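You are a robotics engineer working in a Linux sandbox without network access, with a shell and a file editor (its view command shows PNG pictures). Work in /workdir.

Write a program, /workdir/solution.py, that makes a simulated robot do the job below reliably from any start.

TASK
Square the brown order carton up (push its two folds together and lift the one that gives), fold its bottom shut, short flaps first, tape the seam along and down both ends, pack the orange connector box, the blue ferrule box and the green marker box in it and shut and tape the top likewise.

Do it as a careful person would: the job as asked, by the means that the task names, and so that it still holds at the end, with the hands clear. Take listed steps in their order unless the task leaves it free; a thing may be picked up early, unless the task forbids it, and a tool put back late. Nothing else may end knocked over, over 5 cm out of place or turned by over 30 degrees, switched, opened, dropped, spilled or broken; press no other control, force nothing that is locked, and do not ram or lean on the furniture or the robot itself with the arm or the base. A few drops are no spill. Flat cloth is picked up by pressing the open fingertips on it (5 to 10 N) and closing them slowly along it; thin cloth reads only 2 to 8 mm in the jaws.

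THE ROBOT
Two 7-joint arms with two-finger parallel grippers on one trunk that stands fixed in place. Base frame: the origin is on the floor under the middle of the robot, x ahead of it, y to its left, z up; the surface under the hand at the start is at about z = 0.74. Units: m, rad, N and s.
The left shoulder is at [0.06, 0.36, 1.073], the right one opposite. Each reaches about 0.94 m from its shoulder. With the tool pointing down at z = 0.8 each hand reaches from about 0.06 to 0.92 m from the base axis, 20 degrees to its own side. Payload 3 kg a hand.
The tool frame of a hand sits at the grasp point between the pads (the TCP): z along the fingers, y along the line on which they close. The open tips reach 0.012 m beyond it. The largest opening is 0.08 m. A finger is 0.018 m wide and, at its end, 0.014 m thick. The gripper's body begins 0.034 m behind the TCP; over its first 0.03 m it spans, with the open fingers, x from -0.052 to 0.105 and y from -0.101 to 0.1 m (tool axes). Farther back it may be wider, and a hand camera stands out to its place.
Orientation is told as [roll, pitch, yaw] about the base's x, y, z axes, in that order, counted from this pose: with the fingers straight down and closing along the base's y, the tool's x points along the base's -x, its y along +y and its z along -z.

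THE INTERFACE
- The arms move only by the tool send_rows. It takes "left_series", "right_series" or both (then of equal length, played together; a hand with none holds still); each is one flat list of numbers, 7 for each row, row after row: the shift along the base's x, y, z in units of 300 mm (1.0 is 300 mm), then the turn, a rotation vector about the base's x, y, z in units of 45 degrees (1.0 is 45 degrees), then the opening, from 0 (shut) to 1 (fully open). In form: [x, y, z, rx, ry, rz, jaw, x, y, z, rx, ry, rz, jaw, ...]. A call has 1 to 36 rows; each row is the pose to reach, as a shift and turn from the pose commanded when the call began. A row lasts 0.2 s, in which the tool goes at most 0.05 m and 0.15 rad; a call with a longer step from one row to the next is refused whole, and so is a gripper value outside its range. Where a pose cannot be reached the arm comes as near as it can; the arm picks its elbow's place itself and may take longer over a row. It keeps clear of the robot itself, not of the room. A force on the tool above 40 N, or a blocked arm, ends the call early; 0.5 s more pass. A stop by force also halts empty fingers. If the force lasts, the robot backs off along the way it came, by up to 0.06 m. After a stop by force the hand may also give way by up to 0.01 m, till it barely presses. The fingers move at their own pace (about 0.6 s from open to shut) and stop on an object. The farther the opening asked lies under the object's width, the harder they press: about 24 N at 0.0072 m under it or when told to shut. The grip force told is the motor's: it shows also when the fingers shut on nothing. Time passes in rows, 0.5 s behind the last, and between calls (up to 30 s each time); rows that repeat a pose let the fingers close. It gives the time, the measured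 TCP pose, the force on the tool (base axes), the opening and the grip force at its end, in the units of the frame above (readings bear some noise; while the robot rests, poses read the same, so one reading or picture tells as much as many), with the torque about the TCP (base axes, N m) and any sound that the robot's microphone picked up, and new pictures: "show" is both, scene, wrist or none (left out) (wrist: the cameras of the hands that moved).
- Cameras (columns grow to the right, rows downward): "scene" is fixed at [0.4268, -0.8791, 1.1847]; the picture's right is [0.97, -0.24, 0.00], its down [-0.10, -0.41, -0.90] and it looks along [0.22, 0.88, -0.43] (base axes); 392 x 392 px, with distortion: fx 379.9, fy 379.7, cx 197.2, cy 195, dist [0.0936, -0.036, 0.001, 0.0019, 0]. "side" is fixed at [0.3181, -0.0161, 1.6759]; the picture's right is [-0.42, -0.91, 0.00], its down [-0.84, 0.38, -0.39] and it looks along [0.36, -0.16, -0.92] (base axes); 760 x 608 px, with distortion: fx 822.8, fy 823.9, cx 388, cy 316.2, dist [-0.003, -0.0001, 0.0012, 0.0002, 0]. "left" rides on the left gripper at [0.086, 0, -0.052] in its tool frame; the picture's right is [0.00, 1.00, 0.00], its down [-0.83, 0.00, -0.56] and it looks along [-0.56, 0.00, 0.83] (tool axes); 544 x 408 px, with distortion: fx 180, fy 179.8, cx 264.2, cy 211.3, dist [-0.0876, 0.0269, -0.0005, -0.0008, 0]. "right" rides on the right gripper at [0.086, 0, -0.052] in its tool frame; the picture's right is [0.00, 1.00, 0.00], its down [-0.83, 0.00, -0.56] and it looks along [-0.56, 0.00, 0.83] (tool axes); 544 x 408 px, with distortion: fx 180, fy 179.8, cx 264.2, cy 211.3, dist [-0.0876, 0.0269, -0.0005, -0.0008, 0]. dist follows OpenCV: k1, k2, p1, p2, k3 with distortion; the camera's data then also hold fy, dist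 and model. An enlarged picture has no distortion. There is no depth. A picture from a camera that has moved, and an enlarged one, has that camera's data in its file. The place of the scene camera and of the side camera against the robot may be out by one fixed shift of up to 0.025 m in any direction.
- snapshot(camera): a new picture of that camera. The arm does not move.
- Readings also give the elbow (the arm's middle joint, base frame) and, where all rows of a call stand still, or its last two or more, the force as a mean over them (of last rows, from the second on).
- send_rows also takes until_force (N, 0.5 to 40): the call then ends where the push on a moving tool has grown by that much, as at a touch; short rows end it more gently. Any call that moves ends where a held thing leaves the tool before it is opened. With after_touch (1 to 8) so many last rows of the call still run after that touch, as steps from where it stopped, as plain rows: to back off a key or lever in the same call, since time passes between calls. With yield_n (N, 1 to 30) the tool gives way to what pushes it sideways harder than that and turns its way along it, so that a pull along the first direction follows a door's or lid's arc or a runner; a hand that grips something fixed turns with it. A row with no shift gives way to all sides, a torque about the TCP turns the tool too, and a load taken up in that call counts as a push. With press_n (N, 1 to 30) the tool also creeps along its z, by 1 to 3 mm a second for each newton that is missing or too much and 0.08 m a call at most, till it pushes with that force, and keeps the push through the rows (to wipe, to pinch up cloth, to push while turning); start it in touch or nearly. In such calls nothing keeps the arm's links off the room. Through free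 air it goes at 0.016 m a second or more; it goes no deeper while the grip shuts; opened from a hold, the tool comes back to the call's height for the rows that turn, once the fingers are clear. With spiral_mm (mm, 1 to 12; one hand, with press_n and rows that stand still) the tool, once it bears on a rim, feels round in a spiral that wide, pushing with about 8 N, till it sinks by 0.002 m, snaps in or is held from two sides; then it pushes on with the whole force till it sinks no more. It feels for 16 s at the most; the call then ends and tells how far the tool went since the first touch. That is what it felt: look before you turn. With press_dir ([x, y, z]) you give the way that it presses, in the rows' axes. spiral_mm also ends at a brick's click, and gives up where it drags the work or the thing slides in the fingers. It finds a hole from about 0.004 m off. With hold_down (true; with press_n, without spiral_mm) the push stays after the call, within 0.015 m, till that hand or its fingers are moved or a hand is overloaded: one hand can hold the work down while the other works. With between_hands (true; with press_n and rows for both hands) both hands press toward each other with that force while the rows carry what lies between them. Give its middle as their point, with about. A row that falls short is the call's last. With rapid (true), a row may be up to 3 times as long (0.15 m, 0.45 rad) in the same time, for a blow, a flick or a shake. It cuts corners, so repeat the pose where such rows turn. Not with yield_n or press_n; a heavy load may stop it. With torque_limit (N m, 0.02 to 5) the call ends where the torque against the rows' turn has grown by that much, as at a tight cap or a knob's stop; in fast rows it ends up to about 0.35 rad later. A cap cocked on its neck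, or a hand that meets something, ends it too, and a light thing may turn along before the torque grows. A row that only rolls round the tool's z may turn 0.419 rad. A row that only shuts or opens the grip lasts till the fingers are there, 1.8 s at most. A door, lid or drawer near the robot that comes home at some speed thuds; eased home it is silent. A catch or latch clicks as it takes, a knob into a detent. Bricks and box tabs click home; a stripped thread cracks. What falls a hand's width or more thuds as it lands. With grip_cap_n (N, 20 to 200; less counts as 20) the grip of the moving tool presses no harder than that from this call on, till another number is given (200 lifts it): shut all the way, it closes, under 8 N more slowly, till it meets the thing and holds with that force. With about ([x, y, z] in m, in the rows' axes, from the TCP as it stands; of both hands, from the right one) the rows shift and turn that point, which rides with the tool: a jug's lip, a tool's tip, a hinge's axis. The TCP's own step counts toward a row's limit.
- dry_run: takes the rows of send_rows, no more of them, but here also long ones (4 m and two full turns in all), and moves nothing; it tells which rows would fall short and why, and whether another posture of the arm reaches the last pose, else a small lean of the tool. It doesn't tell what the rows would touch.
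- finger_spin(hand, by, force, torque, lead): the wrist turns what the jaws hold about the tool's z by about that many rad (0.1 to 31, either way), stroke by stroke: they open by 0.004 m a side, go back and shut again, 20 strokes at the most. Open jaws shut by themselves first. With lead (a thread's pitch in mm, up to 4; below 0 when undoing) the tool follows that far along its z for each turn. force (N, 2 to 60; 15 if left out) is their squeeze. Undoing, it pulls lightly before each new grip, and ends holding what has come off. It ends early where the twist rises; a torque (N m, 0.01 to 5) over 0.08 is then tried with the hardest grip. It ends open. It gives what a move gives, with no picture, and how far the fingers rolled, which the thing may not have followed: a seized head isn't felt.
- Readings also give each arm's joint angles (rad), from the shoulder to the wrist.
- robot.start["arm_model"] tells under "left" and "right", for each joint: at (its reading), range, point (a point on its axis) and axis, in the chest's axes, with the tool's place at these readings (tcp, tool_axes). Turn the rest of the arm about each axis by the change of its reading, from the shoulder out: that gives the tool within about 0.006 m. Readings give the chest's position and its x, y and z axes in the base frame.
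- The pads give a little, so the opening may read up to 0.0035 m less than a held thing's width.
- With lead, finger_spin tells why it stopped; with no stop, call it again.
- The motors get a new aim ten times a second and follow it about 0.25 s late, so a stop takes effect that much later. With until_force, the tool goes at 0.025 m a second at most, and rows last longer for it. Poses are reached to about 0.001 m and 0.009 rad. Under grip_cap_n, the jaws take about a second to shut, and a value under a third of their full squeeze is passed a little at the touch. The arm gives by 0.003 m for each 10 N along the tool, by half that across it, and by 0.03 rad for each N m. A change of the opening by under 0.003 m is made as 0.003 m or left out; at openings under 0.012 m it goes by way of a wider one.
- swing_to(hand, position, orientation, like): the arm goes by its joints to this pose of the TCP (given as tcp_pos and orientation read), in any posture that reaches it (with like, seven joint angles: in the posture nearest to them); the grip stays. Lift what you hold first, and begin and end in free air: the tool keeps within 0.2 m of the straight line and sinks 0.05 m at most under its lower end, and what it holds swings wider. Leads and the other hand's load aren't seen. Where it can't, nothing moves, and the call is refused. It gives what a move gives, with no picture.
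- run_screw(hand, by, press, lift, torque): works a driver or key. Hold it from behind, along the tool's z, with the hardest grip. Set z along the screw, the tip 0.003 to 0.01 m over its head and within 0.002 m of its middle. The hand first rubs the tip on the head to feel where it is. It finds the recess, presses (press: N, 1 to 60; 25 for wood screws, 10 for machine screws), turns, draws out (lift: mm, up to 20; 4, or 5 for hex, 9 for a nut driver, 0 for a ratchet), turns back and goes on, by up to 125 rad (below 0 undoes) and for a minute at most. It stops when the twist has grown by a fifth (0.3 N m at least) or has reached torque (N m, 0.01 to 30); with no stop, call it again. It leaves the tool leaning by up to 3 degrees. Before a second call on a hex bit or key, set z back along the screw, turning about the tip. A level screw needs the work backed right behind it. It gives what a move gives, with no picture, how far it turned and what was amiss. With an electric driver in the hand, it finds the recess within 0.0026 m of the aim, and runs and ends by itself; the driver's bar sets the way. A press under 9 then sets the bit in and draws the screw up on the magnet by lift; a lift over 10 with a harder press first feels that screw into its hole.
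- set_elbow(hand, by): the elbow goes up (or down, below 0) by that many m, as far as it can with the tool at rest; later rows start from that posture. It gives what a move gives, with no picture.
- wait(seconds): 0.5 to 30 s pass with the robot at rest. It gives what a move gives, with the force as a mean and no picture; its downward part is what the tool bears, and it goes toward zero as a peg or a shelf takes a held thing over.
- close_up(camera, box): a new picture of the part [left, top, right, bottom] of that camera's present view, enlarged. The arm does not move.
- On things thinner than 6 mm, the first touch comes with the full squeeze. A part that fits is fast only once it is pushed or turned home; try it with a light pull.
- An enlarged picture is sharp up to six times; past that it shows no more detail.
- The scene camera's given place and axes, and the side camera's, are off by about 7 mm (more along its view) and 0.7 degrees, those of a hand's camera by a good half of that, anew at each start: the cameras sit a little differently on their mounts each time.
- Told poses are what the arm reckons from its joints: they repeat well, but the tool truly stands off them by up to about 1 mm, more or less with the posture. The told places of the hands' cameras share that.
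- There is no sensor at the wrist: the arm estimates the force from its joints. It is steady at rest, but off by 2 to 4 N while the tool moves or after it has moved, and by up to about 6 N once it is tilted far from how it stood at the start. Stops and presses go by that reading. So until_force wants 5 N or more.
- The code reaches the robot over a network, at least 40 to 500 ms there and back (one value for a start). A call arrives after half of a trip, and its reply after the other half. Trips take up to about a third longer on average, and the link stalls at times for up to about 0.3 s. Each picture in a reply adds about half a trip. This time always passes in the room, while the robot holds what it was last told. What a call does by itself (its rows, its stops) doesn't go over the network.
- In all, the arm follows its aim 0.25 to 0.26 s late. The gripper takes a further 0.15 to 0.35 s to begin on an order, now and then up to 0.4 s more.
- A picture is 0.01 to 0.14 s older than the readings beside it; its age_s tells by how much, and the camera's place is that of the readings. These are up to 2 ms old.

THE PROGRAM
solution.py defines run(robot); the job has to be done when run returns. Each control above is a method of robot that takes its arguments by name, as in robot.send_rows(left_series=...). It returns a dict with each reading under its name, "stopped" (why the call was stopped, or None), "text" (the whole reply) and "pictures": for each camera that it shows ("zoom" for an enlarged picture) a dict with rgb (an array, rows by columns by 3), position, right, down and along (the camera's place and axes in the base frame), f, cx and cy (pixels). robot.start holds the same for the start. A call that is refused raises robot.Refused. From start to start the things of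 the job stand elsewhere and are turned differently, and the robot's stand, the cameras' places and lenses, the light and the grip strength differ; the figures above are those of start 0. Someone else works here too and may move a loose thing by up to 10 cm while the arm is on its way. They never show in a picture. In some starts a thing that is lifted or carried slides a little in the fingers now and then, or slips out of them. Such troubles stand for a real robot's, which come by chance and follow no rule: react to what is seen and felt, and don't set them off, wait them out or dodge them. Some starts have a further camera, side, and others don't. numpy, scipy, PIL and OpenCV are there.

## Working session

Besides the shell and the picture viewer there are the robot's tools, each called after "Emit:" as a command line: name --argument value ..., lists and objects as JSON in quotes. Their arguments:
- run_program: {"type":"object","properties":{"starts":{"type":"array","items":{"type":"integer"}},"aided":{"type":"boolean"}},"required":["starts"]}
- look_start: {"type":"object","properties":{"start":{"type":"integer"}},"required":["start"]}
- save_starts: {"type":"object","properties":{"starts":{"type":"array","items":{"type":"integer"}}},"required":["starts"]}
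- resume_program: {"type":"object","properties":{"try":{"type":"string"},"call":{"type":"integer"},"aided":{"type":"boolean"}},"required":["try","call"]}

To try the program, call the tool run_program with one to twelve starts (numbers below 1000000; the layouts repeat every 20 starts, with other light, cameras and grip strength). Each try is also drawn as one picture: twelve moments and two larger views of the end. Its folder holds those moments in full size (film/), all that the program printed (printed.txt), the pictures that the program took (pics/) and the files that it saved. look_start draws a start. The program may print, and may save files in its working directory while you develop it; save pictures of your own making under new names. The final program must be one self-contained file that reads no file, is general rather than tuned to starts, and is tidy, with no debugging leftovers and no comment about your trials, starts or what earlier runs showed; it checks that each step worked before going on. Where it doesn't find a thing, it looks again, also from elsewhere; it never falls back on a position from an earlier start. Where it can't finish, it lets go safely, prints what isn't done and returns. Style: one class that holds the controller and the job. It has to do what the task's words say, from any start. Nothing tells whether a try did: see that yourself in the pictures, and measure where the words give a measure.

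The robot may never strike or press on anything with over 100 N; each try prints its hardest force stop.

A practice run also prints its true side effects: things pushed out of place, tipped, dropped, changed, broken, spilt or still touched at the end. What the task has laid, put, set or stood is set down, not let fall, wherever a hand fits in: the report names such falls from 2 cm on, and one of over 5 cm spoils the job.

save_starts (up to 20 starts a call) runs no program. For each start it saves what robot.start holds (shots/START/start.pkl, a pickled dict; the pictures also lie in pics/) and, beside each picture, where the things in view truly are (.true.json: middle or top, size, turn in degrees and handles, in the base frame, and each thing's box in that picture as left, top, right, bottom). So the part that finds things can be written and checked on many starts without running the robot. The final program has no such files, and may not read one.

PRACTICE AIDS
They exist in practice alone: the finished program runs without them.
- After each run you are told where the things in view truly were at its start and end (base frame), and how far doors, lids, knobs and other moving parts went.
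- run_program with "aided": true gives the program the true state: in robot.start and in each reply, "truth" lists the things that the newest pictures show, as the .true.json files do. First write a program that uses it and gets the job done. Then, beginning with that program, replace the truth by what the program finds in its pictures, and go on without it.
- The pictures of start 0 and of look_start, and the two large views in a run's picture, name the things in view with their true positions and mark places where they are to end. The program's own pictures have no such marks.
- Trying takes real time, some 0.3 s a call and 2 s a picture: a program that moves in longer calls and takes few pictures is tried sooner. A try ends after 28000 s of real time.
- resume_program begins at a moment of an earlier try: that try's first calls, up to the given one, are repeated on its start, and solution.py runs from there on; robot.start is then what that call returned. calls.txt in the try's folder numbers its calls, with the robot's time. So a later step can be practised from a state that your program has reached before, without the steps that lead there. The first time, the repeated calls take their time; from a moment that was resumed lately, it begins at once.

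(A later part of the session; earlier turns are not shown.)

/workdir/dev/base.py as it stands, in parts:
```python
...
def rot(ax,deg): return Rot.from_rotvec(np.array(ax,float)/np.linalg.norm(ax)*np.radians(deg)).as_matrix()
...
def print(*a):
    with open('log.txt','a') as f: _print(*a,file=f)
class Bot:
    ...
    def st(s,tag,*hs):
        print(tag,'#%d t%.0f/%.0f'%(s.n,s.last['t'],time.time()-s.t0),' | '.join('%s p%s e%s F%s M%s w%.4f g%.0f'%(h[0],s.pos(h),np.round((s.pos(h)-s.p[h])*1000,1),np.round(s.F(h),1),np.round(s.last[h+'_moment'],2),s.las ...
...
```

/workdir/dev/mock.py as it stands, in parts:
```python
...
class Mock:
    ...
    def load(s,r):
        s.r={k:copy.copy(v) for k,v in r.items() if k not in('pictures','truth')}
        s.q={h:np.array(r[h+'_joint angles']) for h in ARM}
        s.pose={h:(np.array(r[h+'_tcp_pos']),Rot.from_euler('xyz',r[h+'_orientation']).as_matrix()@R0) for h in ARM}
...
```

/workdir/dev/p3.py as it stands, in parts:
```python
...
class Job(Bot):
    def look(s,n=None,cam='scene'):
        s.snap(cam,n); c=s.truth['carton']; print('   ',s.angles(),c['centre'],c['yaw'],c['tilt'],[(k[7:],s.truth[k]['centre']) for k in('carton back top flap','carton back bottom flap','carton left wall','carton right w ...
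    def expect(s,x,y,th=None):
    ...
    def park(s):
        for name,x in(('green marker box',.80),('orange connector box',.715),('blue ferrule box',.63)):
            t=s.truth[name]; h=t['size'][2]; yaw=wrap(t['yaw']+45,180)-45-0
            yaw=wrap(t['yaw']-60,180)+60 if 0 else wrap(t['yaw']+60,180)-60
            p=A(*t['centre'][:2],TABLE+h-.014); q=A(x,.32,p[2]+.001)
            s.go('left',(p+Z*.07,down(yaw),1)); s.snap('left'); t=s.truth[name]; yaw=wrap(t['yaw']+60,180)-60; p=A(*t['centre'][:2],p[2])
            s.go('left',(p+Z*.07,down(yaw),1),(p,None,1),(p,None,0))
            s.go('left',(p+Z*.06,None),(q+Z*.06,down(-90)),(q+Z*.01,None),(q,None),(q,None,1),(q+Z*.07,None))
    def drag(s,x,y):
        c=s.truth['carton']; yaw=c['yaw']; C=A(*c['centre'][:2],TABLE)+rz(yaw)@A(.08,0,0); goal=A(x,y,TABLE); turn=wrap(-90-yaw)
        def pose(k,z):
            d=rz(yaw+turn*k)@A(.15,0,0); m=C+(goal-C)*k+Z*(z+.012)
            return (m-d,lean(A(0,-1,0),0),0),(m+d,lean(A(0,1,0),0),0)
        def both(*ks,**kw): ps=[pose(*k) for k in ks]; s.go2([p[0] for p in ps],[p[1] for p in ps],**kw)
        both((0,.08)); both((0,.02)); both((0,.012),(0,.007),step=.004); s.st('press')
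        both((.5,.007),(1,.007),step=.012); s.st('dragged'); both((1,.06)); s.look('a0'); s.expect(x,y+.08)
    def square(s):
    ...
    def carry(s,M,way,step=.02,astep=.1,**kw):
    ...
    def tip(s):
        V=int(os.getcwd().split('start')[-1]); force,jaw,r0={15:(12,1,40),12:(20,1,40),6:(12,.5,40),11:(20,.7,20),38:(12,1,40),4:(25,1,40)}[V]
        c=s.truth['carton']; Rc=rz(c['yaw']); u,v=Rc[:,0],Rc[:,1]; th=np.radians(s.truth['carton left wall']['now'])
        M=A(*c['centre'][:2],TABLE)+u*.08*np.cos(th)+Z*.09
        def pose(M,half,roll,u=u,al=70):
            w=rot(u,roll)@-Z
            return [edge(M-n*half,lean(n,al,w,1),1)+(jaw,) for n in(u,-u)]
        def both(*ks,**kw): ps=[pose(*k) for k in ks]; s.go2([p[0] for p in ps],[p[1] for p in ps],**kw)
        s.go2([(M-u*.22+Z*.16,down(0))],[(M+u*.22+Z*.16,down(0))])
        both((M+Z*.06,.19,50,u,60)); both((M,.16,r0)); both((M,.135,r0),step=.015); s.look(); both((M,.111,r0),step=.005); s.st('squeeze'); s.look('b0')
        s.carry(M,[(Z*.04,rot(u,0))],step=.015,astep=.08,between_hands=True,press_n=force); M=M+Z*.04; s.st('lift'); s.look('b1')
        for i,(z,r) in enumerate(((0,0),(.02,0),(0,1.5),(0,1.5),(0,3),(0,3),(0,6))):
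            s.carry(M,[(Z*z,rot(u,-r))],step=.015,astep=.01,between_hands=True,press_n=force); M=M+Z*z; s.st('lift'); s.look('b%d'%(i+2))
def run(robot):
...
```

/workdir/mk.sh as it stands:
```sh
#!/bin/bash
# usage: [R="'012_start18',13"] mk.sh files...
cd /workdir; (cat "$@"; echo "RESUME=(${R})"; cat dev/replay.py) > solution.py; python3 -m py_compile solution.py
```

Emit:
resume_program --try "022_start12" --call 38 --aided true

```text
start 12: the program ran to its end; ended at 86 s after 14 calls; force stops 0; side effects: oc carton right is still touched; oc carton left is still touched; oc carton back bottom is still touched; oc carton right bottom is still touched; picture: runs/023_start12/film.png
truly, at the start (base frame, m): brown order carton middle [0.53, -0.122, 0.742], turned -87.0 degrees; orange connector box middle [0.429, 0.093, 0.76], turned -53.0 degrees; brown order carton inside top [0.485, -0.124, 0.823], turned -87.0 degrees; blue ferrule box middle [0.574, 0.065, 0.758], turned -179.0 degrees; green marker box middle [0.735, 0.05, 0.756], turned -55.0 degrees; brown order carton back wall middle [0.537, -0.282, 0.751], turned to 178.0 degrees (shut 90.0, open 0.0); brown order carton right wall middle [0.538, -0.312, 0.745], turned to 2.0 degrees (shut 90.0, open 0.0); brown order carton back bottom flap middle [0.446, -0.286, 0.751], turned to 0.0 degrees (shut 90.0, open 0.0); brown order carton right bottom flap middle [0.451, -0.316, 0.745], turned to -0.0 degrees (shut 90.0, open 0.0); brown order carton back top flap middle [0.628, -0.278, 0.751], turned to 0.0 degrees (shut 90.0, open 0.0); blue tape gun middle [0.562, -0.501, 0.769], turned 18.0 degrees; brown order carton front bottom flap middle [0.439, -0.126, 0.742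], turned to 0.0 degrees (shut 90.0, open 0.0); brown order carton left wall middle [0.528, -0.092, 0.748], turned to 2.0 degrees (shut 90.0, open 0.0); brown order carton front top flap middle [0.621, -0.118, 0.742], turned to 0.0 degrees (shut 90.0, open 0.0); brown order carton left bottom flap middle [0.441, -0.096, 0.748], turned to 0.0 degrees (shut 90.0, open 0.0); brown order carton left top flap middle [0.616, -0.088, 0.748], turned to 0.0 degrees (shut 90.0, open 0.0)
truly, at the end (base frame, m): brown order carton middle [0.456, 0.077, 0.784], turned -76.0 degrees; orange connector box middle [0.718, 0.32, 0.76], turned -90.0 degrees; brown order carton inside top [0.405, 0.097, 0.86], turned -76.0 degrees; blue ferrule box middle [0.63, 0.321, 0.758], turned 90.0 degrees; green marker box middle [0.801, 0.321, 0.756], turned -90.0 degrees; brown order carton right wall middle [0.49, -0.057, 0.9], turned to 40.5 degrees (shut 90.0, open 0.0); brown order carton right bottom flap middle [0.405, -0.078, 0.9], turned to 0.9 degrees (shut 90.0, open 0.0); brown order carton left wall middle [0.439, 0.143, 0.816], turned to 40.5 degrees (shut 90.0, open 0.0); brown order carton left top flap middle [0.524, 0.164, 0.816], turned to 0.0 degrees (shut 90.0, open 0.0); brown order carton back wall middle [0.473, 0.009, 0.931], turned to 139.5 degrees (shut 90.0, open 0.0); brown order carton right top flap middle [0.575, -0.035, 0.899], turned to 0.0 degrees (shut 90.0, open 0.0); brown order carton back bottom flap middle [0.385, -0.014, 0.93], turned to 1.1 degrees (shut 90.0, open 0.0); brown order carton front top flap middle [0.544, 0.1, 0.785], turned to 1.2 degrees (shut 90.0, open 0.0); brown order carton left bottom flap middle [0.354, 0.121, 0.816], turned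 to 0.0 degrees (shut 90.0, open 0.0); brown order carton back top flap middle [0.562, 0.031, 0.931], turned to 0.0 degrees (shut 90.0, open 0.0); brown order carton front bottom flap middle [0.367, 0.054, 0.784], turned to 0.1 degrees (shut 90.0, open 0.0)
truly, parts that move: brown order carton back wall turns from 90 (shut) to 0 (open) degrees: 178 at the start, 50.5 to 178 on the way, 139.5 at the end; brown order carton right wall turns from 90 (shut) to 0 (open) degrees: 2 at the start, 2 to 129.5 on the way, 40.5 at the end; brown order carton back bottom flap turns from 90 (shut) to 0 (open) degrees: 0 at the start, 0 to 1.1 on the way, 1.1 at the end; brown order carton right bottom flap turns from 90 (shut) to 0 (open) degrees: -0 at the start, -0 to 0.9 on the way, 0.9 at the end; brown order carton back top flap turns from 90 (shut) to 0 (open) degrees: 0 at the start, 0 to 0 on the way, 0 at the end; brown order carton front bottom flap turns from 90 (shut) to 0 (open) degrees: 0 at the start, 0 to 0.1 on the way, 0.1 at the end; brown order carton left wall turns from 90 (shut) to 0 (open) degrees: 2 at the start, 2 to 129.5 on the way, 40.5 at the end; brown order carton front top flap turns from 90 (shut) to 0 (open) degrees: 0 at the start, 0 to 1.2 on the way, 1.2 at the end
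```

```bash
cd /workdir; ./lg 330 | sed 's/kbf=.*lw/lw/; s/rbf.*rw=[0-9]*//; s/e\[0. 0. 0.\]//g'; ./vw 4 392 392 'b[1-8].png'
```

```text
/workdir/runs/023_start12
======== live from here 38
    lw=88  [0.473, 0.032, 0.778] -88.0 0 [('back top flap', [0.564, 0.028, 0.942]), ('back bottom flap', [0.382, 0.024, 0.941]), ('left wall', [0.47, 0.141, 0.86]), ('right wall', [0.476, -0.083, 0.86])]
lift #39 t75/2 l p[0.4748 0.1559 0.8658]  F[ 0.8 18.1 -1.1] M[ 0.4   0.16 -0.21] w0.0796 g1 | r p[ 0.4737 -0.0998  0.8656]  F[  3.6 -20.7  -0.2] M[-0.25  0.12  0.36] w0.0796 g0 
    lw=88  [0.474, 0.032, 0.778] -88.0 0 [('back top flap', [0.565, 0.028, 0.942]), ('back bottom flap', [0.382, 0.023, 0.941]), ('left wall', [0.47, 0.14, 0.859]), ('right wall', [0.477, -0.083, 0.86])]
lift #41 t76/7 l p[0.4746 0.1561 0.886 ]  F[ 1.3 21.1 -1.9] M[ 0.16  0.13 -0.22] w0.0796 g0 | r p[ 0.4742 -0.0996  0.8849]  F[  1.5 -19.6  -0.5] M[-0.3   0.04  0.07] w0.0796 g0 
    lw=88  [0.474, 0.032, 0.798] -88.0 0 [('back top flap', [0.565, 0.028, 0.961]), ('back bottom flap', [0.382, 0.023, 0.961]), ('left wall', [0.47, 0.14, 0.88]), ('right wall', [0.477, -0.083, 0.879])]
lift #43 t78/12 l p[0.474  0.1563 0.8853]  F[ 1.1 21.2  0.8] M[ 0.46  0.07 -0.31] w0.0796 g0 | r p[ 0.4735 -0.0993  0.8851]  F[  2.6 -21.8  -0.2] M[-0.32  0.12  0.22] w0.0796 g0 
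    lw=88  [0.471, 0.032, 0.798] -88.0 1 [('back top flap', [0.566, 0.029, 0.959]), ('back bottom flap', [0.383, 0.023, 0.963]), ('left wall', [0.47, 0.141, 0.879]), ('right wall', [0.476, -0.083, 0.88])]
lift #45 t79/16 l p[0.4739 0.1561 0.8855]  F[ 2.  19.   0.7] M[ 0.5   0.06 -0.35] w0.0796 g0 | r p[ 0.474  -0.0994  0.8844]  F[  2.7 -22.4  -0.2] M[-0.33  0.18  0.24] w0.0796 g0 
    lw=88  [0.469, 0.032, 0.797] -88.0 3 [('back top flap', [0.568, 0.028, 0.956]), ('back bottom flap', [0.385, 0.023, 0.965]), ('left wall', [0.469, 0.141, 0.879]), ('right wall', [0.476, -0.083, 0.879])]
lift #47 t81/23 l p[0.4744 0.1562 0.8858]  F[ 2.6 20.2 -0.8] M[ 0.44  0.15 -0.55] w0.0796 g0 | r p[ 0.4728 -0.0994  0.8848]  F[  2.6 -21.6   1.5] M[-0.53  0.08  0.29] w0.0796 g0 
    lw=88  [0.464, 0.032, 0.798] -89.0 6 [('back top flap', [0.572, 0.028, 0.952]), ('back bottom flap', [0.39, 0.023, 0.97]), ('left wall', [0.47, 0.14, 0.88]), ('right wall', [0.475, -0.083, 0.879])]
lift #49 t83/30 l p[0.4715 0.1475 0.8865]  F[-0.3 -0.3  2.2] M[ 0.61  0.03 -0.38] w0.0796 g0 | r p[ 0.4724 -0.0903  0.8871]  F[ 3.  -4.1  0. ] M[-0.12  0.26 -0.12] w0.0796 g1 
    lw=62  [0.463, 0.054, 0.771] -84.0 16 [('back top flap', [0.558, 0.03, 0.931]), ('back bottom flap', [0.376, 0.01, 0.931]), ('left wall', [0.453, 0.144, 0.822]), ('right wall', [0.477, -0.07, 0.881])]
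lift #51 t86/40 l p[0.4731 0.1314 0.8858]  F[ 3.9 16.2 -1.5] M[ 0.9  -0.08 -0.91] w0.0796 g0 | r p[ 0.4723 -0.0743  0.8884]  F[  0.5 -17.9   9. ] M[0.52 0.56 0.93] w0.0796 g0 
    lw=40  [0.456, 0.077, 0.784] -76.0 23 [('back top flap', [0.562, 0.031, 0.931]), ('back bottom flap', [0.385, -0.014, 0.93]), ('left wall', [0.439, 0.143, 0.816]), ('right wall', [0.49, -0.057, 0.9])]
```

```bash
cd /workdir; python3 - <<'E'
import pickle,numpy as np
np.set_printoptions(precision=2,suppress=True,linewidth=160)
for i in range(35,53,2):
    n,r=pickle.load(open('runs/023_start12/rep/%d.pkl'%i,'rb'))
    print(i,r['t'],np.array(r['left_joint angles']),np.array(r['right_joint angles']),[l for l in r['text'].split('\n') if not l.startswith(('left_','right_','t:','chest'))])
E
cat runs/023_start12/calls.txt | tail -8 | cut -c1-200; ls runs/023_start12/film
```

```text
35 72.5 [-1.29  1.33  1.21  2.59  0.86  0.12 -0.21] [ 0.24  0.44  0.    2.5   2.01  1.23 -0.54] ["left joints allow a turn about the tool's z of: [4.887, -2.618]", "right joints allow a turn about the tool's z of: [2.618, -3.142]"]
37 73.8 [-1.33  1.32  1.31  2.64  0.9   0.08 -0.17] [ 0.25  0.31  0.01  2.55  1.98  1.17 -0.47] ["left joints allow a turn about the tool's z of: [5.061, -2.618]", "right joints allow a turn about the tool's z of: [2.443, -3.142]"]
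39 74.9 [-1.33  1.32  1.31  2.64  0.9   0.07 -0.17] [ 0.25  0.31  0.01  2.55  1.98  1.17 -0.46] ["left joints allow a turn about the tool's z of: [5.061, -2.618]", "right joints allow a turn about the tool's z of: [2.443, -3.142]"]
41 76.1 [-1.35  1.29  1.37  2.66  0.92  0.08 -0.13] [ 0.25  0.25  0.02  2.57  1.97  1.15 -0.42] ["left joints allow a turn about the tool's z of: [5.061, -2.443]", "right joints allow a turn about the tool's z of: [2.443, -3.142]"]
43 77.5 [-1.35  1.28  1.37  2.66  0.93  0.09 -0.11] [ 0.25  0.25  0.02  2.57  1.96  1.15 -0.39] ["left joints allow a turn about the tool's z of: [5.236, -2.443]", "right joints allow a turn about the tool's z of: [2.443, -3.142]"]
45 78.9 [-1.34  1.25  1.37  2.66  0.94  0.11 -0.08] [ 0.25  0.25  0.02  2.56  1.95  1.15 -0.36] ["left joints allow a turn about the tool's z of: [5.236, -2.443]", "right joints allow a turn about the tool's z of: [2.443, -3.316]"]
47 80.9 [-1.33  1.21  1.37  2.65  0.95  0.14 -0.02] [ 0.25  0.25  0.02  2.56  1.93  1.14 -0.3 ] ["left joints allow a turn about the tool's z of: [5.236, -2.269]", "right joints allow a turn about the tool's z of: [2.269, -3.316]"]
49 83.1 [-1.3   1.18  1.37  2.64  0.96  0.16  0.03] [ 0.26  0.25  0.03  2.55  1.93  1.13 -0.23] ["left joints allow a turn about the tool's z of: [5.236, -2.269]", "right joints allow a turn about the tool's z of: [2.269, -3.316]"]
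51 86.0 [-1.22  1.14  1.38  2.61  1.    0.15  0.13] [ 0.26  0.27  0.05  2.51  1.88  1.14 -0.09] ["left joints allow a turn about the tool's z of: [5.411, -2.094]", "right joints allow a turn about the tool's z of: [2.094, -3.491]"]
45 78.9 s send_rows
46 79.0 s snapshot
47 80.9 s send_rows
48 81.0 s snapshot
49 83.1 s send_rows
50 83.2 s snapshot
51 86.0 s send_rows
52 86.2 s snapshot
00_0s.png
01_15s.png
02_30s.png
03_35s.png
04_46s.png
05_58s.png
06_71s.png
07_75s.png
08_78s.png
09_79s.png
10_83s.png
11_86s.png
```

View /workdir/runs/023_start12/film.png

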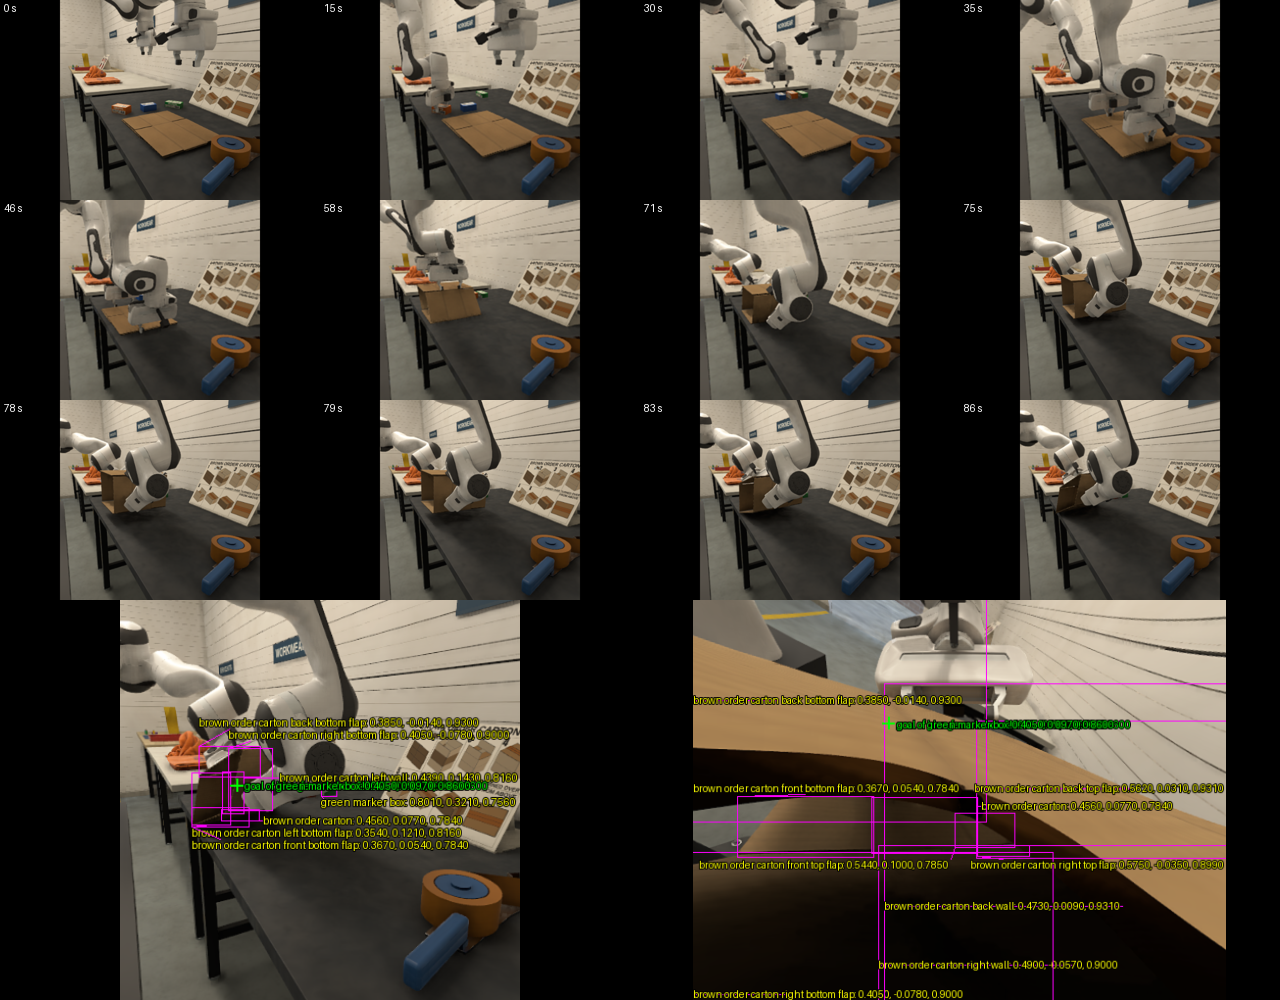

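```bash
cd /workdir; sed -i 's/for i,(z,r) in enumerate(((0,0),(.02,0).*/for i,(z,r) in enumerate(((.02,0),(.02,0),(.02,0),(.04,0),(0,-4),(0,-4),(0,-4),(0,12),(0,4),(0,2),(0,2),(0,2),(0,2))):/' dev/p3.py; sed -i "s/,\[(k\[7:\],s.truth\[k\]\['centre'\]) for k in('carton back top flap','carton back bottom flap','carton left wall','carton right wall')\])/,[s.truth[k]['centre'] for k in('carton left wall','carton right wall')])/; s/s.st('lift'); s.look('b%d'%(i+2))/s.st('lift'); s.look('b%d'%(i+2))\n            if s.truth['carton left wall']['now']<75: return/" dev/p3.py; R="'022_start12',38" ./mk.sh dev/base.py dev/p3.py; python dev/mock.py 12
```

```text
mock 12: calls 64, t 103 
```

Emit:
resume_program --try "022_start12" --call 38 --aided true

```text
start 12: the program ran to its end; ended at 98 s after 24 calls; force stops 0; side effects: none; picture: runs/024_start12/film.png
truly, at the start (base frame, m): brown order carton middle [0.53, -0.122, 0.742], turned -87.0 degrees; orange connector box middle [0.429, 0.093, 0.76], turned -53.0 degrees; brown order carton inside top [0.485, -0.124, 0.823], turned -87.0 degrees; blue ferrule box middle [0.574, 0.065, 0.758], turned -179.0 degrees; green marker box middle [0.735, 0.05, 0.756], turned -55.0 degrees; brown order carton back wall middle [0.537, -0.282, 0.751], turned to 178.0 degrees (shut 90.0, open 0.0); brown order carton right wall middle [0.538, -0.312, 0.745], turned to 2.0 degrees (shut 90.0, open 0.0); brown order carton back bottom flap middle [0.446, -0.286, 0.751], turned to 0.0 degrees (shut 90.0, open 0.0); brown order carton right bottom flap middle [0.451, -0.316, 0.745], turned to -0.0 degrees (shut 90.0, open 0.0); brown order carton back top flap middle [0.628, -0.278, 0.751],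 turned to 0.0 degrees (shut 90.0, open 0.0); blue tape gun middle [0.562, -0.501, 0.769], turned 18.0 degrees; brown order carton front bottom flap middle [0.439, -0.126, 0.742], turned to 0.0 degrees (shut 90.0, open 0.0); brown order carton left wall middle [0.528, -0.092, 0.748], turned to 2.0 degrees (shut 90.0, open 0.0); brown order carton front top flap middle [0.621, -0.118, 0.742], turned to 0.0 degrees (shut 90.0, open 0.0); brown order carton left bottom flap middle [0.441, -0.096, 0.748], turned to 0.0 degrees (shut 90.0, open 0.0); brown order carton left top flap middle [0.616, -0.088, 0.748], turned to 0.0 degrees (shut 90.0, open 0.0)
truly, at the end (base frame, m): brown order carton middle [0.443, 0.097, 0.742], turned -82.0 degrees; orange connector box middle [0.718, 0.32, 0.76], turned -90.0 degrees; blue ferrule box middle [0.63, 0.321, 0.758], turned 90.0 degrees; green marker box middle [0.801, 0.321, 0.756], turned -90.0 degrees; brown order carton back wall middle [0.453, 0.029, 0.89], turned to 115.3 degrees (shut 90.0, open 0.0); brown order carton back top flap middle [0.543, 0.042, 0.89], turned to 0.2 degrees (shut 90.0, open 0.0); brown order carton right wall middle [0.464, -0.047, 0.815], turned to 64.7 degrees (shut 90.0, open 0.0); brown order carton left wall middle [0.432, 0.174, 0.817], turned to 64.7 degrees (shut 90.0, open 0.0); brown order carton left top flap middle [0.519, 0.186, 0.817], turned to 0.0 degrees (shut 90.0, open 0.0); brown order carton back bottom flap middle [0.363, 0.017, 0.89], turned to 0.1 degrees (shut 90.0, open 0.0); brown order carton right top flap middle [0.551, -0.035, 0.815], turned to 0.0 degrees (shut 90.0, open 0.0); brown order carton right bottom flap middle [0.377, -0.06, 0.815], turned to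 0.0 degrees (shut 90.0, open 0.0); brown order carton left bottom flap middle [0.346, 0.161, 0.817], turned to -0.0 degrees (shut 90.0, open 0.0); brown order carton front top flap middle [0.534, 0.11, 0.742], turned to 0.8 degrees (shut 90.0, open 0.0); brown order carton front bottom flap middle [0.353, 0.084, 0.742], turned to 0.4 degrees (shut 90.0, open 0.0)
truly, parts that move: brown order carton back wall turns from 90 (shut) to 0 (open) degrees: 178 at the start, 91.9 to 178 on the way, 115.3 at the end; brown order carton right wall turns from 90 (shut) to 0 (open) degrees: 2 at the start, 2 to 88.1 on the way, 64.7 at the end; brown order carton back bottom flap turns from 90 (shut) to 0 (open) degrees: 0 at the start, 0 to 0.1 on the way, 0.1 at the end; brown order carton right bottom flap turns from 90 (shut) to 0 (open) degrees: -0 at the start, -0 to -0 on the way, 0 at the end; brown order carton back top flap turns from 90 (shut) to 0 (open) degrees: 0 at the start, 0 to 0.2 on the way, 0.2 at the end; brown order carton front bottom flap turns from 90 (shut) to 0 (open) degrees: 0 at the start, 0 to 0.5 on the way, 0.4 at the end; brown order carton left wall turns from 90 (shut) to 0 (open) degrees: 2 at the start, 2 to 88.1 on the way, 64.7 at the end; brown order carton front top flap turns from 90 (shut) to 0 (open) degrees: 0 at the start, 0 to 0.9 on the way, 0.8 at the end
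```

```bash
cd /workdir; ./lg 330 | sed 's/kbf=.*lw/lw/; s/rbf.*rw=[0-9]*//; s/e\[0. 0. 0.\]//g; s/w0.07.. g.//g'
```

```text
/workdir/runs/024_start12
======== live from here 38
    lw=88  [0.473, 0.032, 0.778] -88.0 0 [[0.47, 0.141, 0.86], [0.476, -0.083, 0.86]]
lift #39 t75/3 l p[0.4746 0.1558 0.8858]  F[ 1.  18.9 -1.7] M[ 0.29  0.14 -0.29]  | r p[ 0.4739 -0.0999  0.8849]  F[  1.4 -20.7  -0.9] M[-0.23  0.17  0.13]  
    lw=88  [0.473, 0.032, 0.778] -88.0 0 [[0.47, 0.14, 0.88], [0.477, -0.083, 0.879]]
lift #41 t76/7 l p[0.4748 0.1562 0.9058]  F[ 2.3 20.8 -1.9] M[ 0.32  0.17 -0.37]  | r p[ 0.4737 -0.0994  0.9054]  F[  2.  -21.3   0.6] M[-0.31  0.17  0.02]  
    lw=88  [0.473, 0.032, 0.778] -88.0 0 [[0.471, 0.141, 0.899], [0.476, -0.083, 0.9]]
lift #43 t77/12 l p[0.4749 0.156  0.9257]  F[ 0.8 20.7 -0.9] M[ 0.33 -0.02 -0.35]  | r p[ 0.4737 -0.0996  0.9253]  F[  3.6 -22.3  -1.5] M[-0.07  0.14  0.27]  
    lw=88  [0.474, 0.031, 0.838] -89.0 0 [[0.471, 0.14, 0.919], [0.477, -0.083, 0.92]]
lift #45 t79/18 l p[0.4754 0.1562 0.966 ]  F[ 1.  19.3 -1.1] M[ 0.35  0.11 -0.28]  | r p[ 0.4741 -0.0995  0.9656]  F[  3.  -22.8  -0.9] M[-0.26  0.1   0.3 ]  
    lw=88  [0.474, 0.031, 0.878] -89.0 0 [[0.471, 0.14, 0.96], [0.477, -0.083, 0.96]]
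lift #47 t81/26 l p[0.4739 0.1562 0.9674]  F[ 2.9 19.4 -0.7] M[ 0.53  0.13 -0.52]  | r p[ 0.4748 -0.0995  0.9657]  F[  2.7 -21.2   0.7] M[-0.46  0.11  0.24]  
    lw=88  [0.479, 0.032, 0.879] -88.0 4 [[0.47, 0.141, 0.961], [0.478, -0.083, 0.96]]
lift #49 t83/34 l p[0.4755 0.1561 0.9665]  F[ 1.2 17.8  0.9] M[ 0.62  0.12 -0.13]  | r p[ 0.4745 -0.0996  0.9666]  F[  2.8 -22.5  -0.6] M[-0.35  0.15  0.23]  
    lw=88  [0.487, 0.031, 0.879] -88.0 8 [[0.472, 0.14, 0.96], [0.478, -0.083, 0.961]]
lift #51 t85/41 l p[0.476  0.1562 0.9675]  F[ 2.  20.8  0.3] M[ 0.44  0.3  -0.43]  | r p[ 0.4752 -0.0996  0.9667]  F[  2.5 -21.5   0.9] M[-0.37  0.16  0.18]  
    lw=88  [0.493, 0.032, 0.881] -89.0 12 [[0.473, 0.14, 0.96], [0.479, -0.083, 0.962]]
lift #53 t90/57 l p[0.4742 0.156  0.9665]  F[ 1.1 19.9  0.7] M[ 0.51  0.02 -0.23]  | r p[ 0.4744 -0.0997  0.9655]  F[  1.9 -22.    0. ] M[-0.31  0.32  0.11]  
    lw=88  [0.474, 0.032, 0.878] -88.0 0 [[0.47, 0.141, 0.96], [0.477, -0.083, 0.96]]
lift #55 t93/64 l p[0.4748 0.1563 0.9657]  F[-0.4 18.9  0.4] M[ 0.43 -0.02 -0.21]  | r p[ 0.4736 -0.0994  0.9649]  F[  1.6 -20.6   0.7] M[-0.48  0.28  0.12]  
    lw=88  [0.468, 0.032, 0.878] -89.0 4 [[0.47, 0.141, 0.96], [0.476, -0.083, 0.959]]
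lift #57 t94/70 l p[0.4741 0.1563 0.9666]  F[ 0.6 18.4 -0.8] M[ 0.37  0.04 -0.33]  | r p[ 0.474  -0.0993  0.9655]  F[  2.7 -20.3  -0.7] M[-0.15  0.24  0.11]  
    lw=88  [0.465, 0.032, 0.879] -88.0 6 [[0.469, 0.141, 0.961], [0.476, -0.083, 0.96]]
lift #59 t96/77 l p[0.4742 0.1559 0.9655]  F[ 1.7 20.4 -1.4] M[ 0.33  0.13 -0.45]  | r p[ 0.4737 -0.0996  0.9654]  F[  1.9 -20.1   1. ] M[-0.33  0.21  0.11]  
    lw=88  [0.461, 0.032, 0.878] -88.0 8 [[0.469, 0.14, 0.96], [0.476, -0.083, 0.959]]
lift #61 t97/82 l p[0.4722 0.1439 0.9671]  F[ 0.2 -3.1 -1.3] M[ 0.12 -0.05  0.  ]  | r p[ 0.4715 -0.0857  0.9655]  F[2.3 1.9 1.9] M[-0.63  0.24  0.14]  
    lw=70  [0.446, 0.086, 0.753] -80.0 6 [[0.43, 0.177, 0.822], [0.467, -0.043, 0.844]]
```

```bash
cd /workdir; python3 - <<'E'
import pickle,numpy as np
np.set_printoptions(precision=3,suppress=True,linewidth=200)
for i in range(45,63,2):
    n,r=pickle.load(open('runs/024_start12/rep/%d.pkl'%i,'rb'))
    print(i,r['t'],np.array(r['left_joint angles']),np.array(r['right_joint angles']),np.array(r['left_orientation']),np.array(r['right_orientation']))
print(r['text'])
E
./vw 4 392 392 'b1[0-9].png'
```

```text
45 78.9 [-1.454  1.141  1.604  2.717  0.972  0.145  0.054] [ 0.257  0.003  0.028  2.623  1.902  1.084 -0.227] [-1.169  0.806  0.531] [ 1.178  0.801 -0.527]
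47 81.1 [-1.459  1.204  1.606  2.733  0.963  0.086 -0.023] [ 0.255  0.005  0.028  2.628  1.929  1.091 -0.309] [-1.213  0.745  0.504] [ 1.222  0.742 -0.496]
49 83.2 [-1.457  1.26   1.588  2.737  0.935  0.056 -0.096] [ 0.255  0.005  0.028  2.637  1.957  1.103 -0.394] [-1.262  0.684  0.468] [ 1.265  0.679 -0.466]
51 85.4 [-1.461  1.312  1.58   2.745  0.906  0.021 -0.162] [ 0.253  0.01   0.026  2.642  1.983  1.122 -0.482] [-1.3    0.62   0.443] [ 1.307  0.617 -0.44 ]
53 90.4 [-1.457  1.147  1.607  2.721  0.972  0.138  0.052] [ 0.253  0.005  0.03   2.621  1.901  1.084 -0.227] [-1.171  0.803  0.53 ] [ 1.178  0.801 -0.526]
55 92.6 [-1.456  1.091  1.607  2.709  0.979  0.188  0.129] [ 0.253  0.007  0.03   2.616  1.871  1.082 -0.145] [-1.119  0.862  0.567] [ 1.131  0.862 -0.56 ]
57 94.2 [-1.459  1.066  1.614  2.709  0.986  0.208  0.168] [ 0.251  0.007  0.03   2.609  1.852  1.079 -0.099] [-1.09  0.89  0.59] [ 1.101  0.89  -0.581]
59 95.7 [-1.454  1.038  1.609  2.7    0.986  0.236  0.208] [ 0.251  0.005  0.03   2.608  1.836  1.077 -0.054] [-1.059  0.92   0.615] [ 1.067  0.92  -0.611]
61 97.3 [-1.419  1.044  1.614  2.693  1.011  0.218  0.23 ] [ 0.269  0.014  0.047  2.594  1.85   1.065 -0.014] [-1.035  0.95   0.63 ] [ 1.039  0.951 -0.627]
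t: 97.3
left_tcp_pos: [0.4722, 0.1439, 0.9671]
left_orientation: [-1.035, 0.95, 0.63]
left_contact_force: [0.2, -3.1, -1.3]
left_moment: [0.12, -0.05, 0.0]
left_grip_width: 0.0796
left_grasp_force: 0.1
left_joint angles: [-1.419, 1.044, 1.614, 2.693, 1.011, 0.218, 0.23]
left_elbow: [0.1829, 0.6161, 1.235]
right_tcp_pos: [0.4715, -0.0857, 0.9655]
right_orientation: [1.039, 0.951, -0.627]
right_contact_force: [2.3, 1.9, 1.9]
right_moment: [-0.63, 0.24, 0.14]
right_grip_width: 0.0796
right_grasp_force: 0.1
right_joint angles: [0.269, 0.014, 0.047, 2.594, 1.85, 1.065, -0.014]
right_elbow: [0.1429, -0.333, 1.388]
left joints allow a turn about the tool's z of: [5.411, -2.094]
right joints allow a turn about the tool's z of: [1.92, -3.491]
chest position: [0.0001, -0.0001, 1.073]
chest axes: [[1.0, 0.0, 0.0], [0.0, 1.0, 0.0001], [0.0, -0.0001, 1.0]]
```

View /workdir/v.png

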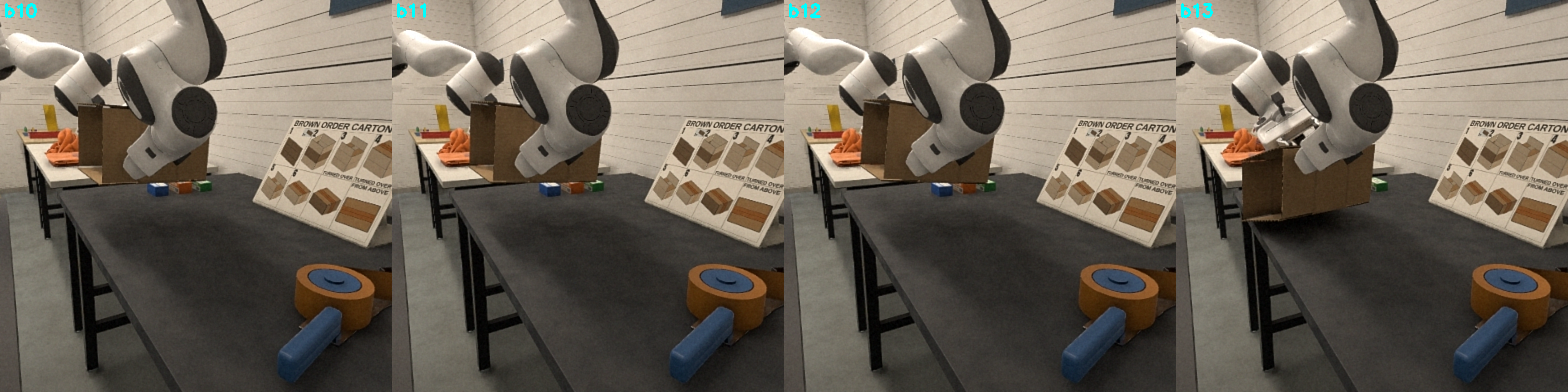

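```bash
cd /workdir; python3 - <<'E'
s=open('dev/p3.py').read()
a=s.split("both((M,.111,r0),step=.005)")[0]
b='''pass
        N=int(os.getcwd().split('/')[-1][:3]) if 'mock' not in os.getcwd() else 25
        r0=55 if N%2 else 20
        both((M,.135,r0)); both((M,.111,r0),step=.005); s.st('squeeze'); s.look('b0')
        s.carry(M,[(Z*.07,rot(u,0))],step=.015,astep=.08,between_hands=True,press_n=force); M=M+Z*.07; s.st('lift'); s.look('b1')
        for i,(z,r) in enumerate(((0,5),(0,7),(0,8),(0,8),(0,12),(0,20),(0,30))):
            if s.truth['carton left wall']['now']<75: return
            s.carry(M,[(Z*z,rot(u,-r))],step=.015,astep=.05,between_hands=True,press_n=force); M=M+Z*z; s.st('lift'); s.look('b%d'%(i+2))
def run(robot):
    b=Job(robot)
    b.park(); b.drag(.47,0); b.square(); b.tip()
'''
open('dev/p3.py','w').write(a+b)
E
R="'022_start12',34" ./mk.sh dev/base.py dev/p3.py; python dev/mock.py 12
```

```text
mock 12: calls 39, t 76 
```

Emit:
resume_program --try "022_start12" --call 34 --aided true

```text
start 12: the program ran to its end; ended at 81 s after 13 calls; force stops 0; side effects: oc carton right is still touched; oc carton left is still touched; oc carton right top is still touched; picture: runs/025_start12/film.png
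truly, at the start (base frame, m): brown order carton middle [0.53, -0.122, 0.742], turned -87.0 degrees; orange connector box middle [0.429, 0.093, 0.76], turned -53.0 degrees; brown order carton inside top [0.485, -0.124, 0.823], turned -87.0 degrees; blue ferrule box middle [0.574, 0.065, 0.758], turned -179.0 degrees; green marker box middle [0.735, 0.05, 0.756], turned -55.0 degrees; brown order carton back wall middle [0.537, -0.282, 0.751], turned to 178.0 degrees (shut 90.0, open 0.0); brown order carton right wall middle [0.538, -0.312, 0.745], turned to 2.0 degrees (shut 90.0, open 0.0); brown order carton back bottom flap middle [0.446, -0.286, 0.751], turned to 0.0 degrees (shut 90.0, open 0.0); brown order carton right bottom flap middle [0.451, -0.316, 0.745], turned to -0.0 degrees (shut 90.0, open 0.0); brown order carton back top flap middle [0.628, -0.278, 0.751], turned to 0.0 degrees (shut 90.0, open 0.0); blue tape gun middle [0.562, -0.501, 0.769], turned 18.0 degrees; brown order carton front bottom flap middle [0.439, -0.126, 0.742], turned to 0.0 degrees (shut 90.0, open 0.0); brown order carton left wall middle [0.528, -0.092, 0.748], turned to 2.0 degrees (shut 90.0, open 0.0); brown order carton front top flap middle [0.621, -0.118, 0.742], turned to 0.0 degrees (shut 90.0, open 0.0); brown order carton left bottom flap middle [0.441, -0.096, 0.748], turned to 0.0 degrees (shut 90.0, open 0.0); brown order carton left top flap middle [0.616, -0.088, 0.748], turned to 0.0 degrees (shut 90.0, open 0.0)
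truly, at the end (base frame, m): brown order carton middle [0.416, 0.071, 0.754], turned -83.0 degrees; orange connector box middle [0.718, 0.32, 0.76], turned -90.0 degrees; brown order carton inside top [0.372, 0.075, 0.836], turned -83.0 degrees; blue ferrule box middle [0.63, 0.321, 0.758], turned 90.0 degrees; green marker box middle [0.801, 0.321, 0.756], turned -90.0 degrees; brown order carton right wall middle [0.433, -0.066, 0.843], turned to 63.8 degrees (shut 90.0, open 0.0); brown order carton left top flap middle [0.494, 0.165, 0.819], turned to 0.0 degrees (shut 90.0, open 0.0); brown order carton right top flap middle [0.519, -0.052, 0.843], turned to 5.5 degrees (shut 90.0, open 0.0); brown order carton left wall middle [0.407, 0.155, 0.82], turned to 63.8 degrees (shut 90.0, open 0.0); brown order carton back wall middle [0.424, 0.018, 0.908], turned to 116.2 degrees (shut 90.0, open 0.0); brown order carton back top flap middle [0.514, 0.028, 0.908], turned to -0.3 degrees (shut 90.0, open 0.0); brown order carton right bottom flap middle [0.346, -0.076, 0.843], turned to 0.0 degrees (shut 90.0, open 0.0); brown order carton front top flap middle [0.507, 0.082, 0.754], turned to 1.2 degrees (shut 90.0, open 0.0); brown order carton left bottom flap middle [0.32, 0.145, 0.82], turned to 0.0 degrees (shut 90.0, open 0.0); brown order carton back bottom flap middle [0.333, 0.007, 0.909], turned to 0.2 degrees (shut 90.0, open 0.0); brown order carton front bottom flap middle [0.326, 0.061, 0.756], turned to 1.2 degrees (shut 90.0, open 0.0)
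truly, parts that move: brown order carton back wall turns from 90 (shut) to 0 (open) degrees: 178 at the start, 50.5 to 178 on the way, 116.2 at the end; brown order carton right wall turns from 90 (shut) to 0 (open) degrees: 2 at the start, 2 to 129.5 on the way, 63.8 at the end; brown order carton back bottom flap turns from 90 (shut) to 0 (open) degrees: 0 at the start, 0 to 0.2 on the way, 0.2 at the end; brown order carton right bottom flap turns from 90 (shut) to 0 (open) degrees: -0 at the start, -0 to -0 on the way, 0 at the end; brown order carton back top flap turns from 90 (shut) to 0 (open) degrees: 0 at the start, -0.3 to 0 on the way, -0.3 at the end; brown order carton front bottom flap turns from 90 (shut) to 0 (open) degrees: 0 at the start, 0 to 1.2 on the way, 1.2 at the end; brown order carton left wall turns from 90 (shut) to 0 (open) degrees: 2 at the start, 2 to 129.5 on the way, 63.8 at the end; brown order carton front top flap turns from 90 (shut) to 0 (open) degrees: 0 at the start, 0 to 1.2 on the way, 1.2 at the end
```

```bash
cd /workdir; ./lg 330 | sed 's/kbf=.*lw/lw/; s/rbf.*rw=[0-9]*//; s/e\[0. 0. 0.\]//g; s/w0.07.. g.//g'
```

```text
/workdir/runs/025_start12
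======== live from here 34
    lw=65  [0.47, 0.064, 0.742] -90.0 0 [[0.47, 0.142, 0.817], [0.471, -0.082, 0.816]]
squeeze #36 t74/6 l p[0.4737 0.157  0.8288] e[0.1 2.5 1.3] F[0.4 5.3 3.9] M[ 0.37  0.05 -0.22]  | r p[ 0.4736 -0.0991  0.8273] e[ 0.  -2.9 -0.2] F[ 2.8 -4.5  2.1] M[-0.44  0.43 -0.01]  
    lw=90  [0.468, 0.029, 0.742] -90.0 0 [[0.469, 0.141, 0.824], [0.467, -0.083, 0.824]]
lift #38 t75/12 l p[0.4747 0.1564 0.8967]  F[ 1.8 19.3 -2.6] M[ 0.25 -0.06 -0.29]  | r p[ 0.4745 -0.0995  0.8952]  F[  1.3 -19.4  -1. ] M[-0.22  0.2   0.09]  
    lw=90  [0.469, 0.028, 0.81] -90.0 0 [[0.47, 0.14, 0.892], [0.468, -0.083, 0.892]]
lift #40 t76/16 l p[0.4755 0.1559 0.8962]  F[ 1.2 20.9  1.4] M[ 0.6   0.09 -0.24]  | r p[ 0.4742 -0.0997  0.8964]  F[  2.3 -21.4   0.3] M[-0.21  0.19  0.1 ]  
    lw=90  [0.462, 0.028, 0.811] -91.0 5 [[0.47, 0.14, 0.892], [0.468, -0.084, 0.893]]
lift #42 t78/22 l p[0.4743 0.156  0.8964]  F[ 1.8 18.9  0.4] M[ 0.62  0.02 -0.49]  | r p[ 0.4735 -0.0998  0.896 ]  F[  2.7 -21.5   1.4] M[-0.38  0.17  0.19]  
    lw=90  [0.451, 0.028, 0.812] -91.0 12 [[0.469, 0.14, 0.892], [0.467, -0.084, 0.892]]
lift #44 t79/27 l p[0.4733 0.1561 0.8954]  F[ 2.4 17.2  0. ] M[ 0.53  0.   -0.48]  | r p[ 0.4729 -0.0995  0.8946]  F[  2.3 -21.1   1.3] M[-0.43  0.33  0.19]  
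    lw=90  [0.439, 0.028, 0.815] -90.0 20 [[0.468, 0.14, 0.892], [0.466, -0.084, 0.893]]
lift #46 t81/33 l p[0.4711 0.1506 0.8965]  F[ 1.6 10.9  5.4] M[ 0.74  0.23 -0.96]  | r p[ 0.4728 -0.0956  0.8956]  F[  4.  -14.7   3.4] M[-0.55  0.04  0.25] w0.0800 g2 
    lw=64  [0.416, 0.071, 0.754] -83.0 6 [[0.407, 0.155, 0.82], [0.433, -0.066, 0.843]]
```

Emit:
resume_program --try "022_start12" --call 34 --aided true

```text
start 12: the program ran to its end; ended at 76 s after 5 calls; force stops 0; side effects: oc carton right is still touched; oc carton left is still touched; oc carton left bottom is still touched; oc carton right bottom is still touched; picture: runs/026_start12/film.png
truly, at the start (base frame, m): brown order carton middle [0.53, -0.122, 0.742], turned -87.0 degrees; orange connector box middle [0.429, 0.093, 0.76], turned -53.0 degrees; brown order carton inside top [0.485, -0.124, 0.823], turned -87.0 degrees; blue ferrule box middle [0.574, 0.065, 0.758], turned -179.0 degrees; green marker box middle [0.735, 0.05, 0.756], turned -55.0 degrees; brown order carton back wall middle [0.537, -0.282, 0.751], turned to 178.0 degrees (shut 90.0, open 0.0); brown order carton right wall middle [0.538, -0.312, 0.745], turned to 2.0 degrees (shut 90.0, open 0.0); brown order carton back bottom flap middle [0.446, -0.286, 0.751], turned to 0.0 degrees (shut 90.0, open 0.0); brown order carton right bottom flap middle [0.451, -0.316, 0.745], turned to -0.0 degrees (shut 90.0, open 0.0); brown order carton back top flap middle [0.628, -0.278, 0.751], turned to 0.0 degrees (shut 90.0, open 0.0); blue tape gun middle [0.562, -0.501, 0.769], turned 18.0 degrees; brown order carton front bottom flap middle [0.439, -0.126, 0.742], turned to 0.0 degrees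 (shut 90.0, open 0.0); brown order carton left wall middle [0.528, -0.092, 0.748], turned to 2.0 degrees (shut 90.0, open 0.0); brown order carton front top flap middle [0.621, -0.118, 0.742], turned to 0.0 degrees (shut 90.0, open 0.0); brown order carton left bottom flap middle [0.441, -0.096, 0.748], turned to 0.0 degrees (shut 90.0, open 0.0); brown order carton left top flap middle [0.616, -0.088, 0.748], turned to 0.0 degrees (shut 90.0, open 0.0)
truly, at the end (base frame, m): brown order carton middle [0.485, 0.069, 0.789], turned -82.0 degrees; orange connector box middle [0.718, 0.32, 0.76], turned -90.0 degrees; brown order carton inside top [0.436, 0.098, 0.862], turned -82.0 degrees; blue ferrule box middle [0.63, 0.321, 0.758], turned 90.0 degrees; green marker box middle [0.801, 0.321, 0.756], turned -90.0 degrees; brown order carton right wall middle [0.502, -0.057, 0.912], turned to 45.3 degrees (shut 90.0, open 0.0); brown order carton right bottom flap middle [0.415, -0.068, 0.912], turned to 1.4 degrees (shut 90.0, open 0.0); brown order carton left wall middle [0.475, 0.144, 0.819], turned to 45.3 degrees (shut 90.0, open 0.0); brown order carton back wall middle [0.492, 0.018, 0.943], turned to 134.7 degrees (shut 90.0, open 0.0); brown order carton left bottom flap middle [0.388, 0.132, 0.819], turned to 0.0 degrees (shut 90.0, open 0.0); brown order carton back bottom flap middle [0.402, 0.005, 0.942], turned to 0.9 degrees (shut 90.0, open 0.0); brown order carton left top flap middle [0.562, 0.156, 0.819], turned to 0.0 degrees (shut 90.0, open 0.0); brown order carton right top flap middle [0.589, -0.045, 0.912], turned to 0.0 degrees (shut 90.0, open 0.0); brown order carton front bottom flap middle [0.395, 0.057, 0.789], turned to 0.9 degrees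 (shut 90.0, open 0.0); brown order carton back top flap middle [0.583, 0.03, 0.943], turned to 0.0 degrees (shut 90.0, open 0.0); brown order carton front top flap middle [0.576, 0.081, 0.789], turned to 0.1 degrees (shut 90.0, open 0.0)
truly, parts that move: brown order carton back wall turns from 90 (shut) to 0 (open) degrees: 178 at the start, 111.7 to 178 on the way, 134.7 at the end; brown order carton right wall turns from 90 (shut) to 0 (open) degrees: 2 at the start, 2 to 68.3 on the way, 45.3 at the end; brown order carton back bottom flap turns from 90 (shut) to 0 (open) degrees: 0 at the start, 0 to 0.9 on the way, 0.9 at the end; brown order carton right bottom flap turns from 90 (shut) to 0 (open) degrees: -0 at the start, -0 to 1.4 on the way, 1.4 at the end; brown order carton back top flap turns from 90 (shut) to 0 (open) degrees: 0 at the start, 0 to 0 on the way, 0 at the end; brown order carton front bottom flap turns from 90 (shut) to 0 (open) degrees: 0 at the start, 0 to 0.9 on the way, 0.9 at the end; brown order carton left wall turns from 90 (shut) to 0 (open) degrees: 2 at the start, 2 to 68.3 on the way, 45.3 at the end; brown order carton front top flap turns from 90 (shut) to 0 (open) degrees: 0 at the start, 0 to 0.1 on the way, 0.1 at the end
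```

```bash
cd /workdir; ./lg 330 | sed 's/kbf=.*lw/lw/; s/rbf.*rw=[0-9]*//; s/e\[0. 0. 0.\]//g; s/w0.07.. g.//g'
```

```text
/workdir/runs/026_start12
======== live from here 34
    lw=65  [0.47, 0.064, 0.742] -90.0 0 [[0.47, 0.142, 0.817], [0.471, -0.082, 0.816]]
squeeze #36 t74/7 l p[0.4713 0.1558 0.8272] e[-0.2  1.3  1.3] F[ 1.2 -0.9  0.7] M[ 0.39 -0.06 -0.12]  | r p[ 0.4713 -0.098   0.8249] e[-0.2 -1.8 -1. ] F[ 3.9 -0.6  0.6] M[-0.39  0.35  0.23]  
    lw=67  [0.479, 0.057, 0.75] -83.0 4 [[0.469, 0.142, 0.82], [0.495, -0.08, 0.835]]
lift #38 t76/14 l p[0.4706 0.131  0.8964]  F[ 0.3 -2.7  0.2] M[ 0.28 -0.1  -0.19]  | r p[ 0.4704 -0.0729  0.896 ]  F[0.6 4.4 0.4] M[-0.49  0.2  -0.02]  
    lw=45  [0.485, 0.069, 0.789] -82.0 25 [[0.475, 0.144, 0.819], [0.502, -0.057, 0.912]]
```

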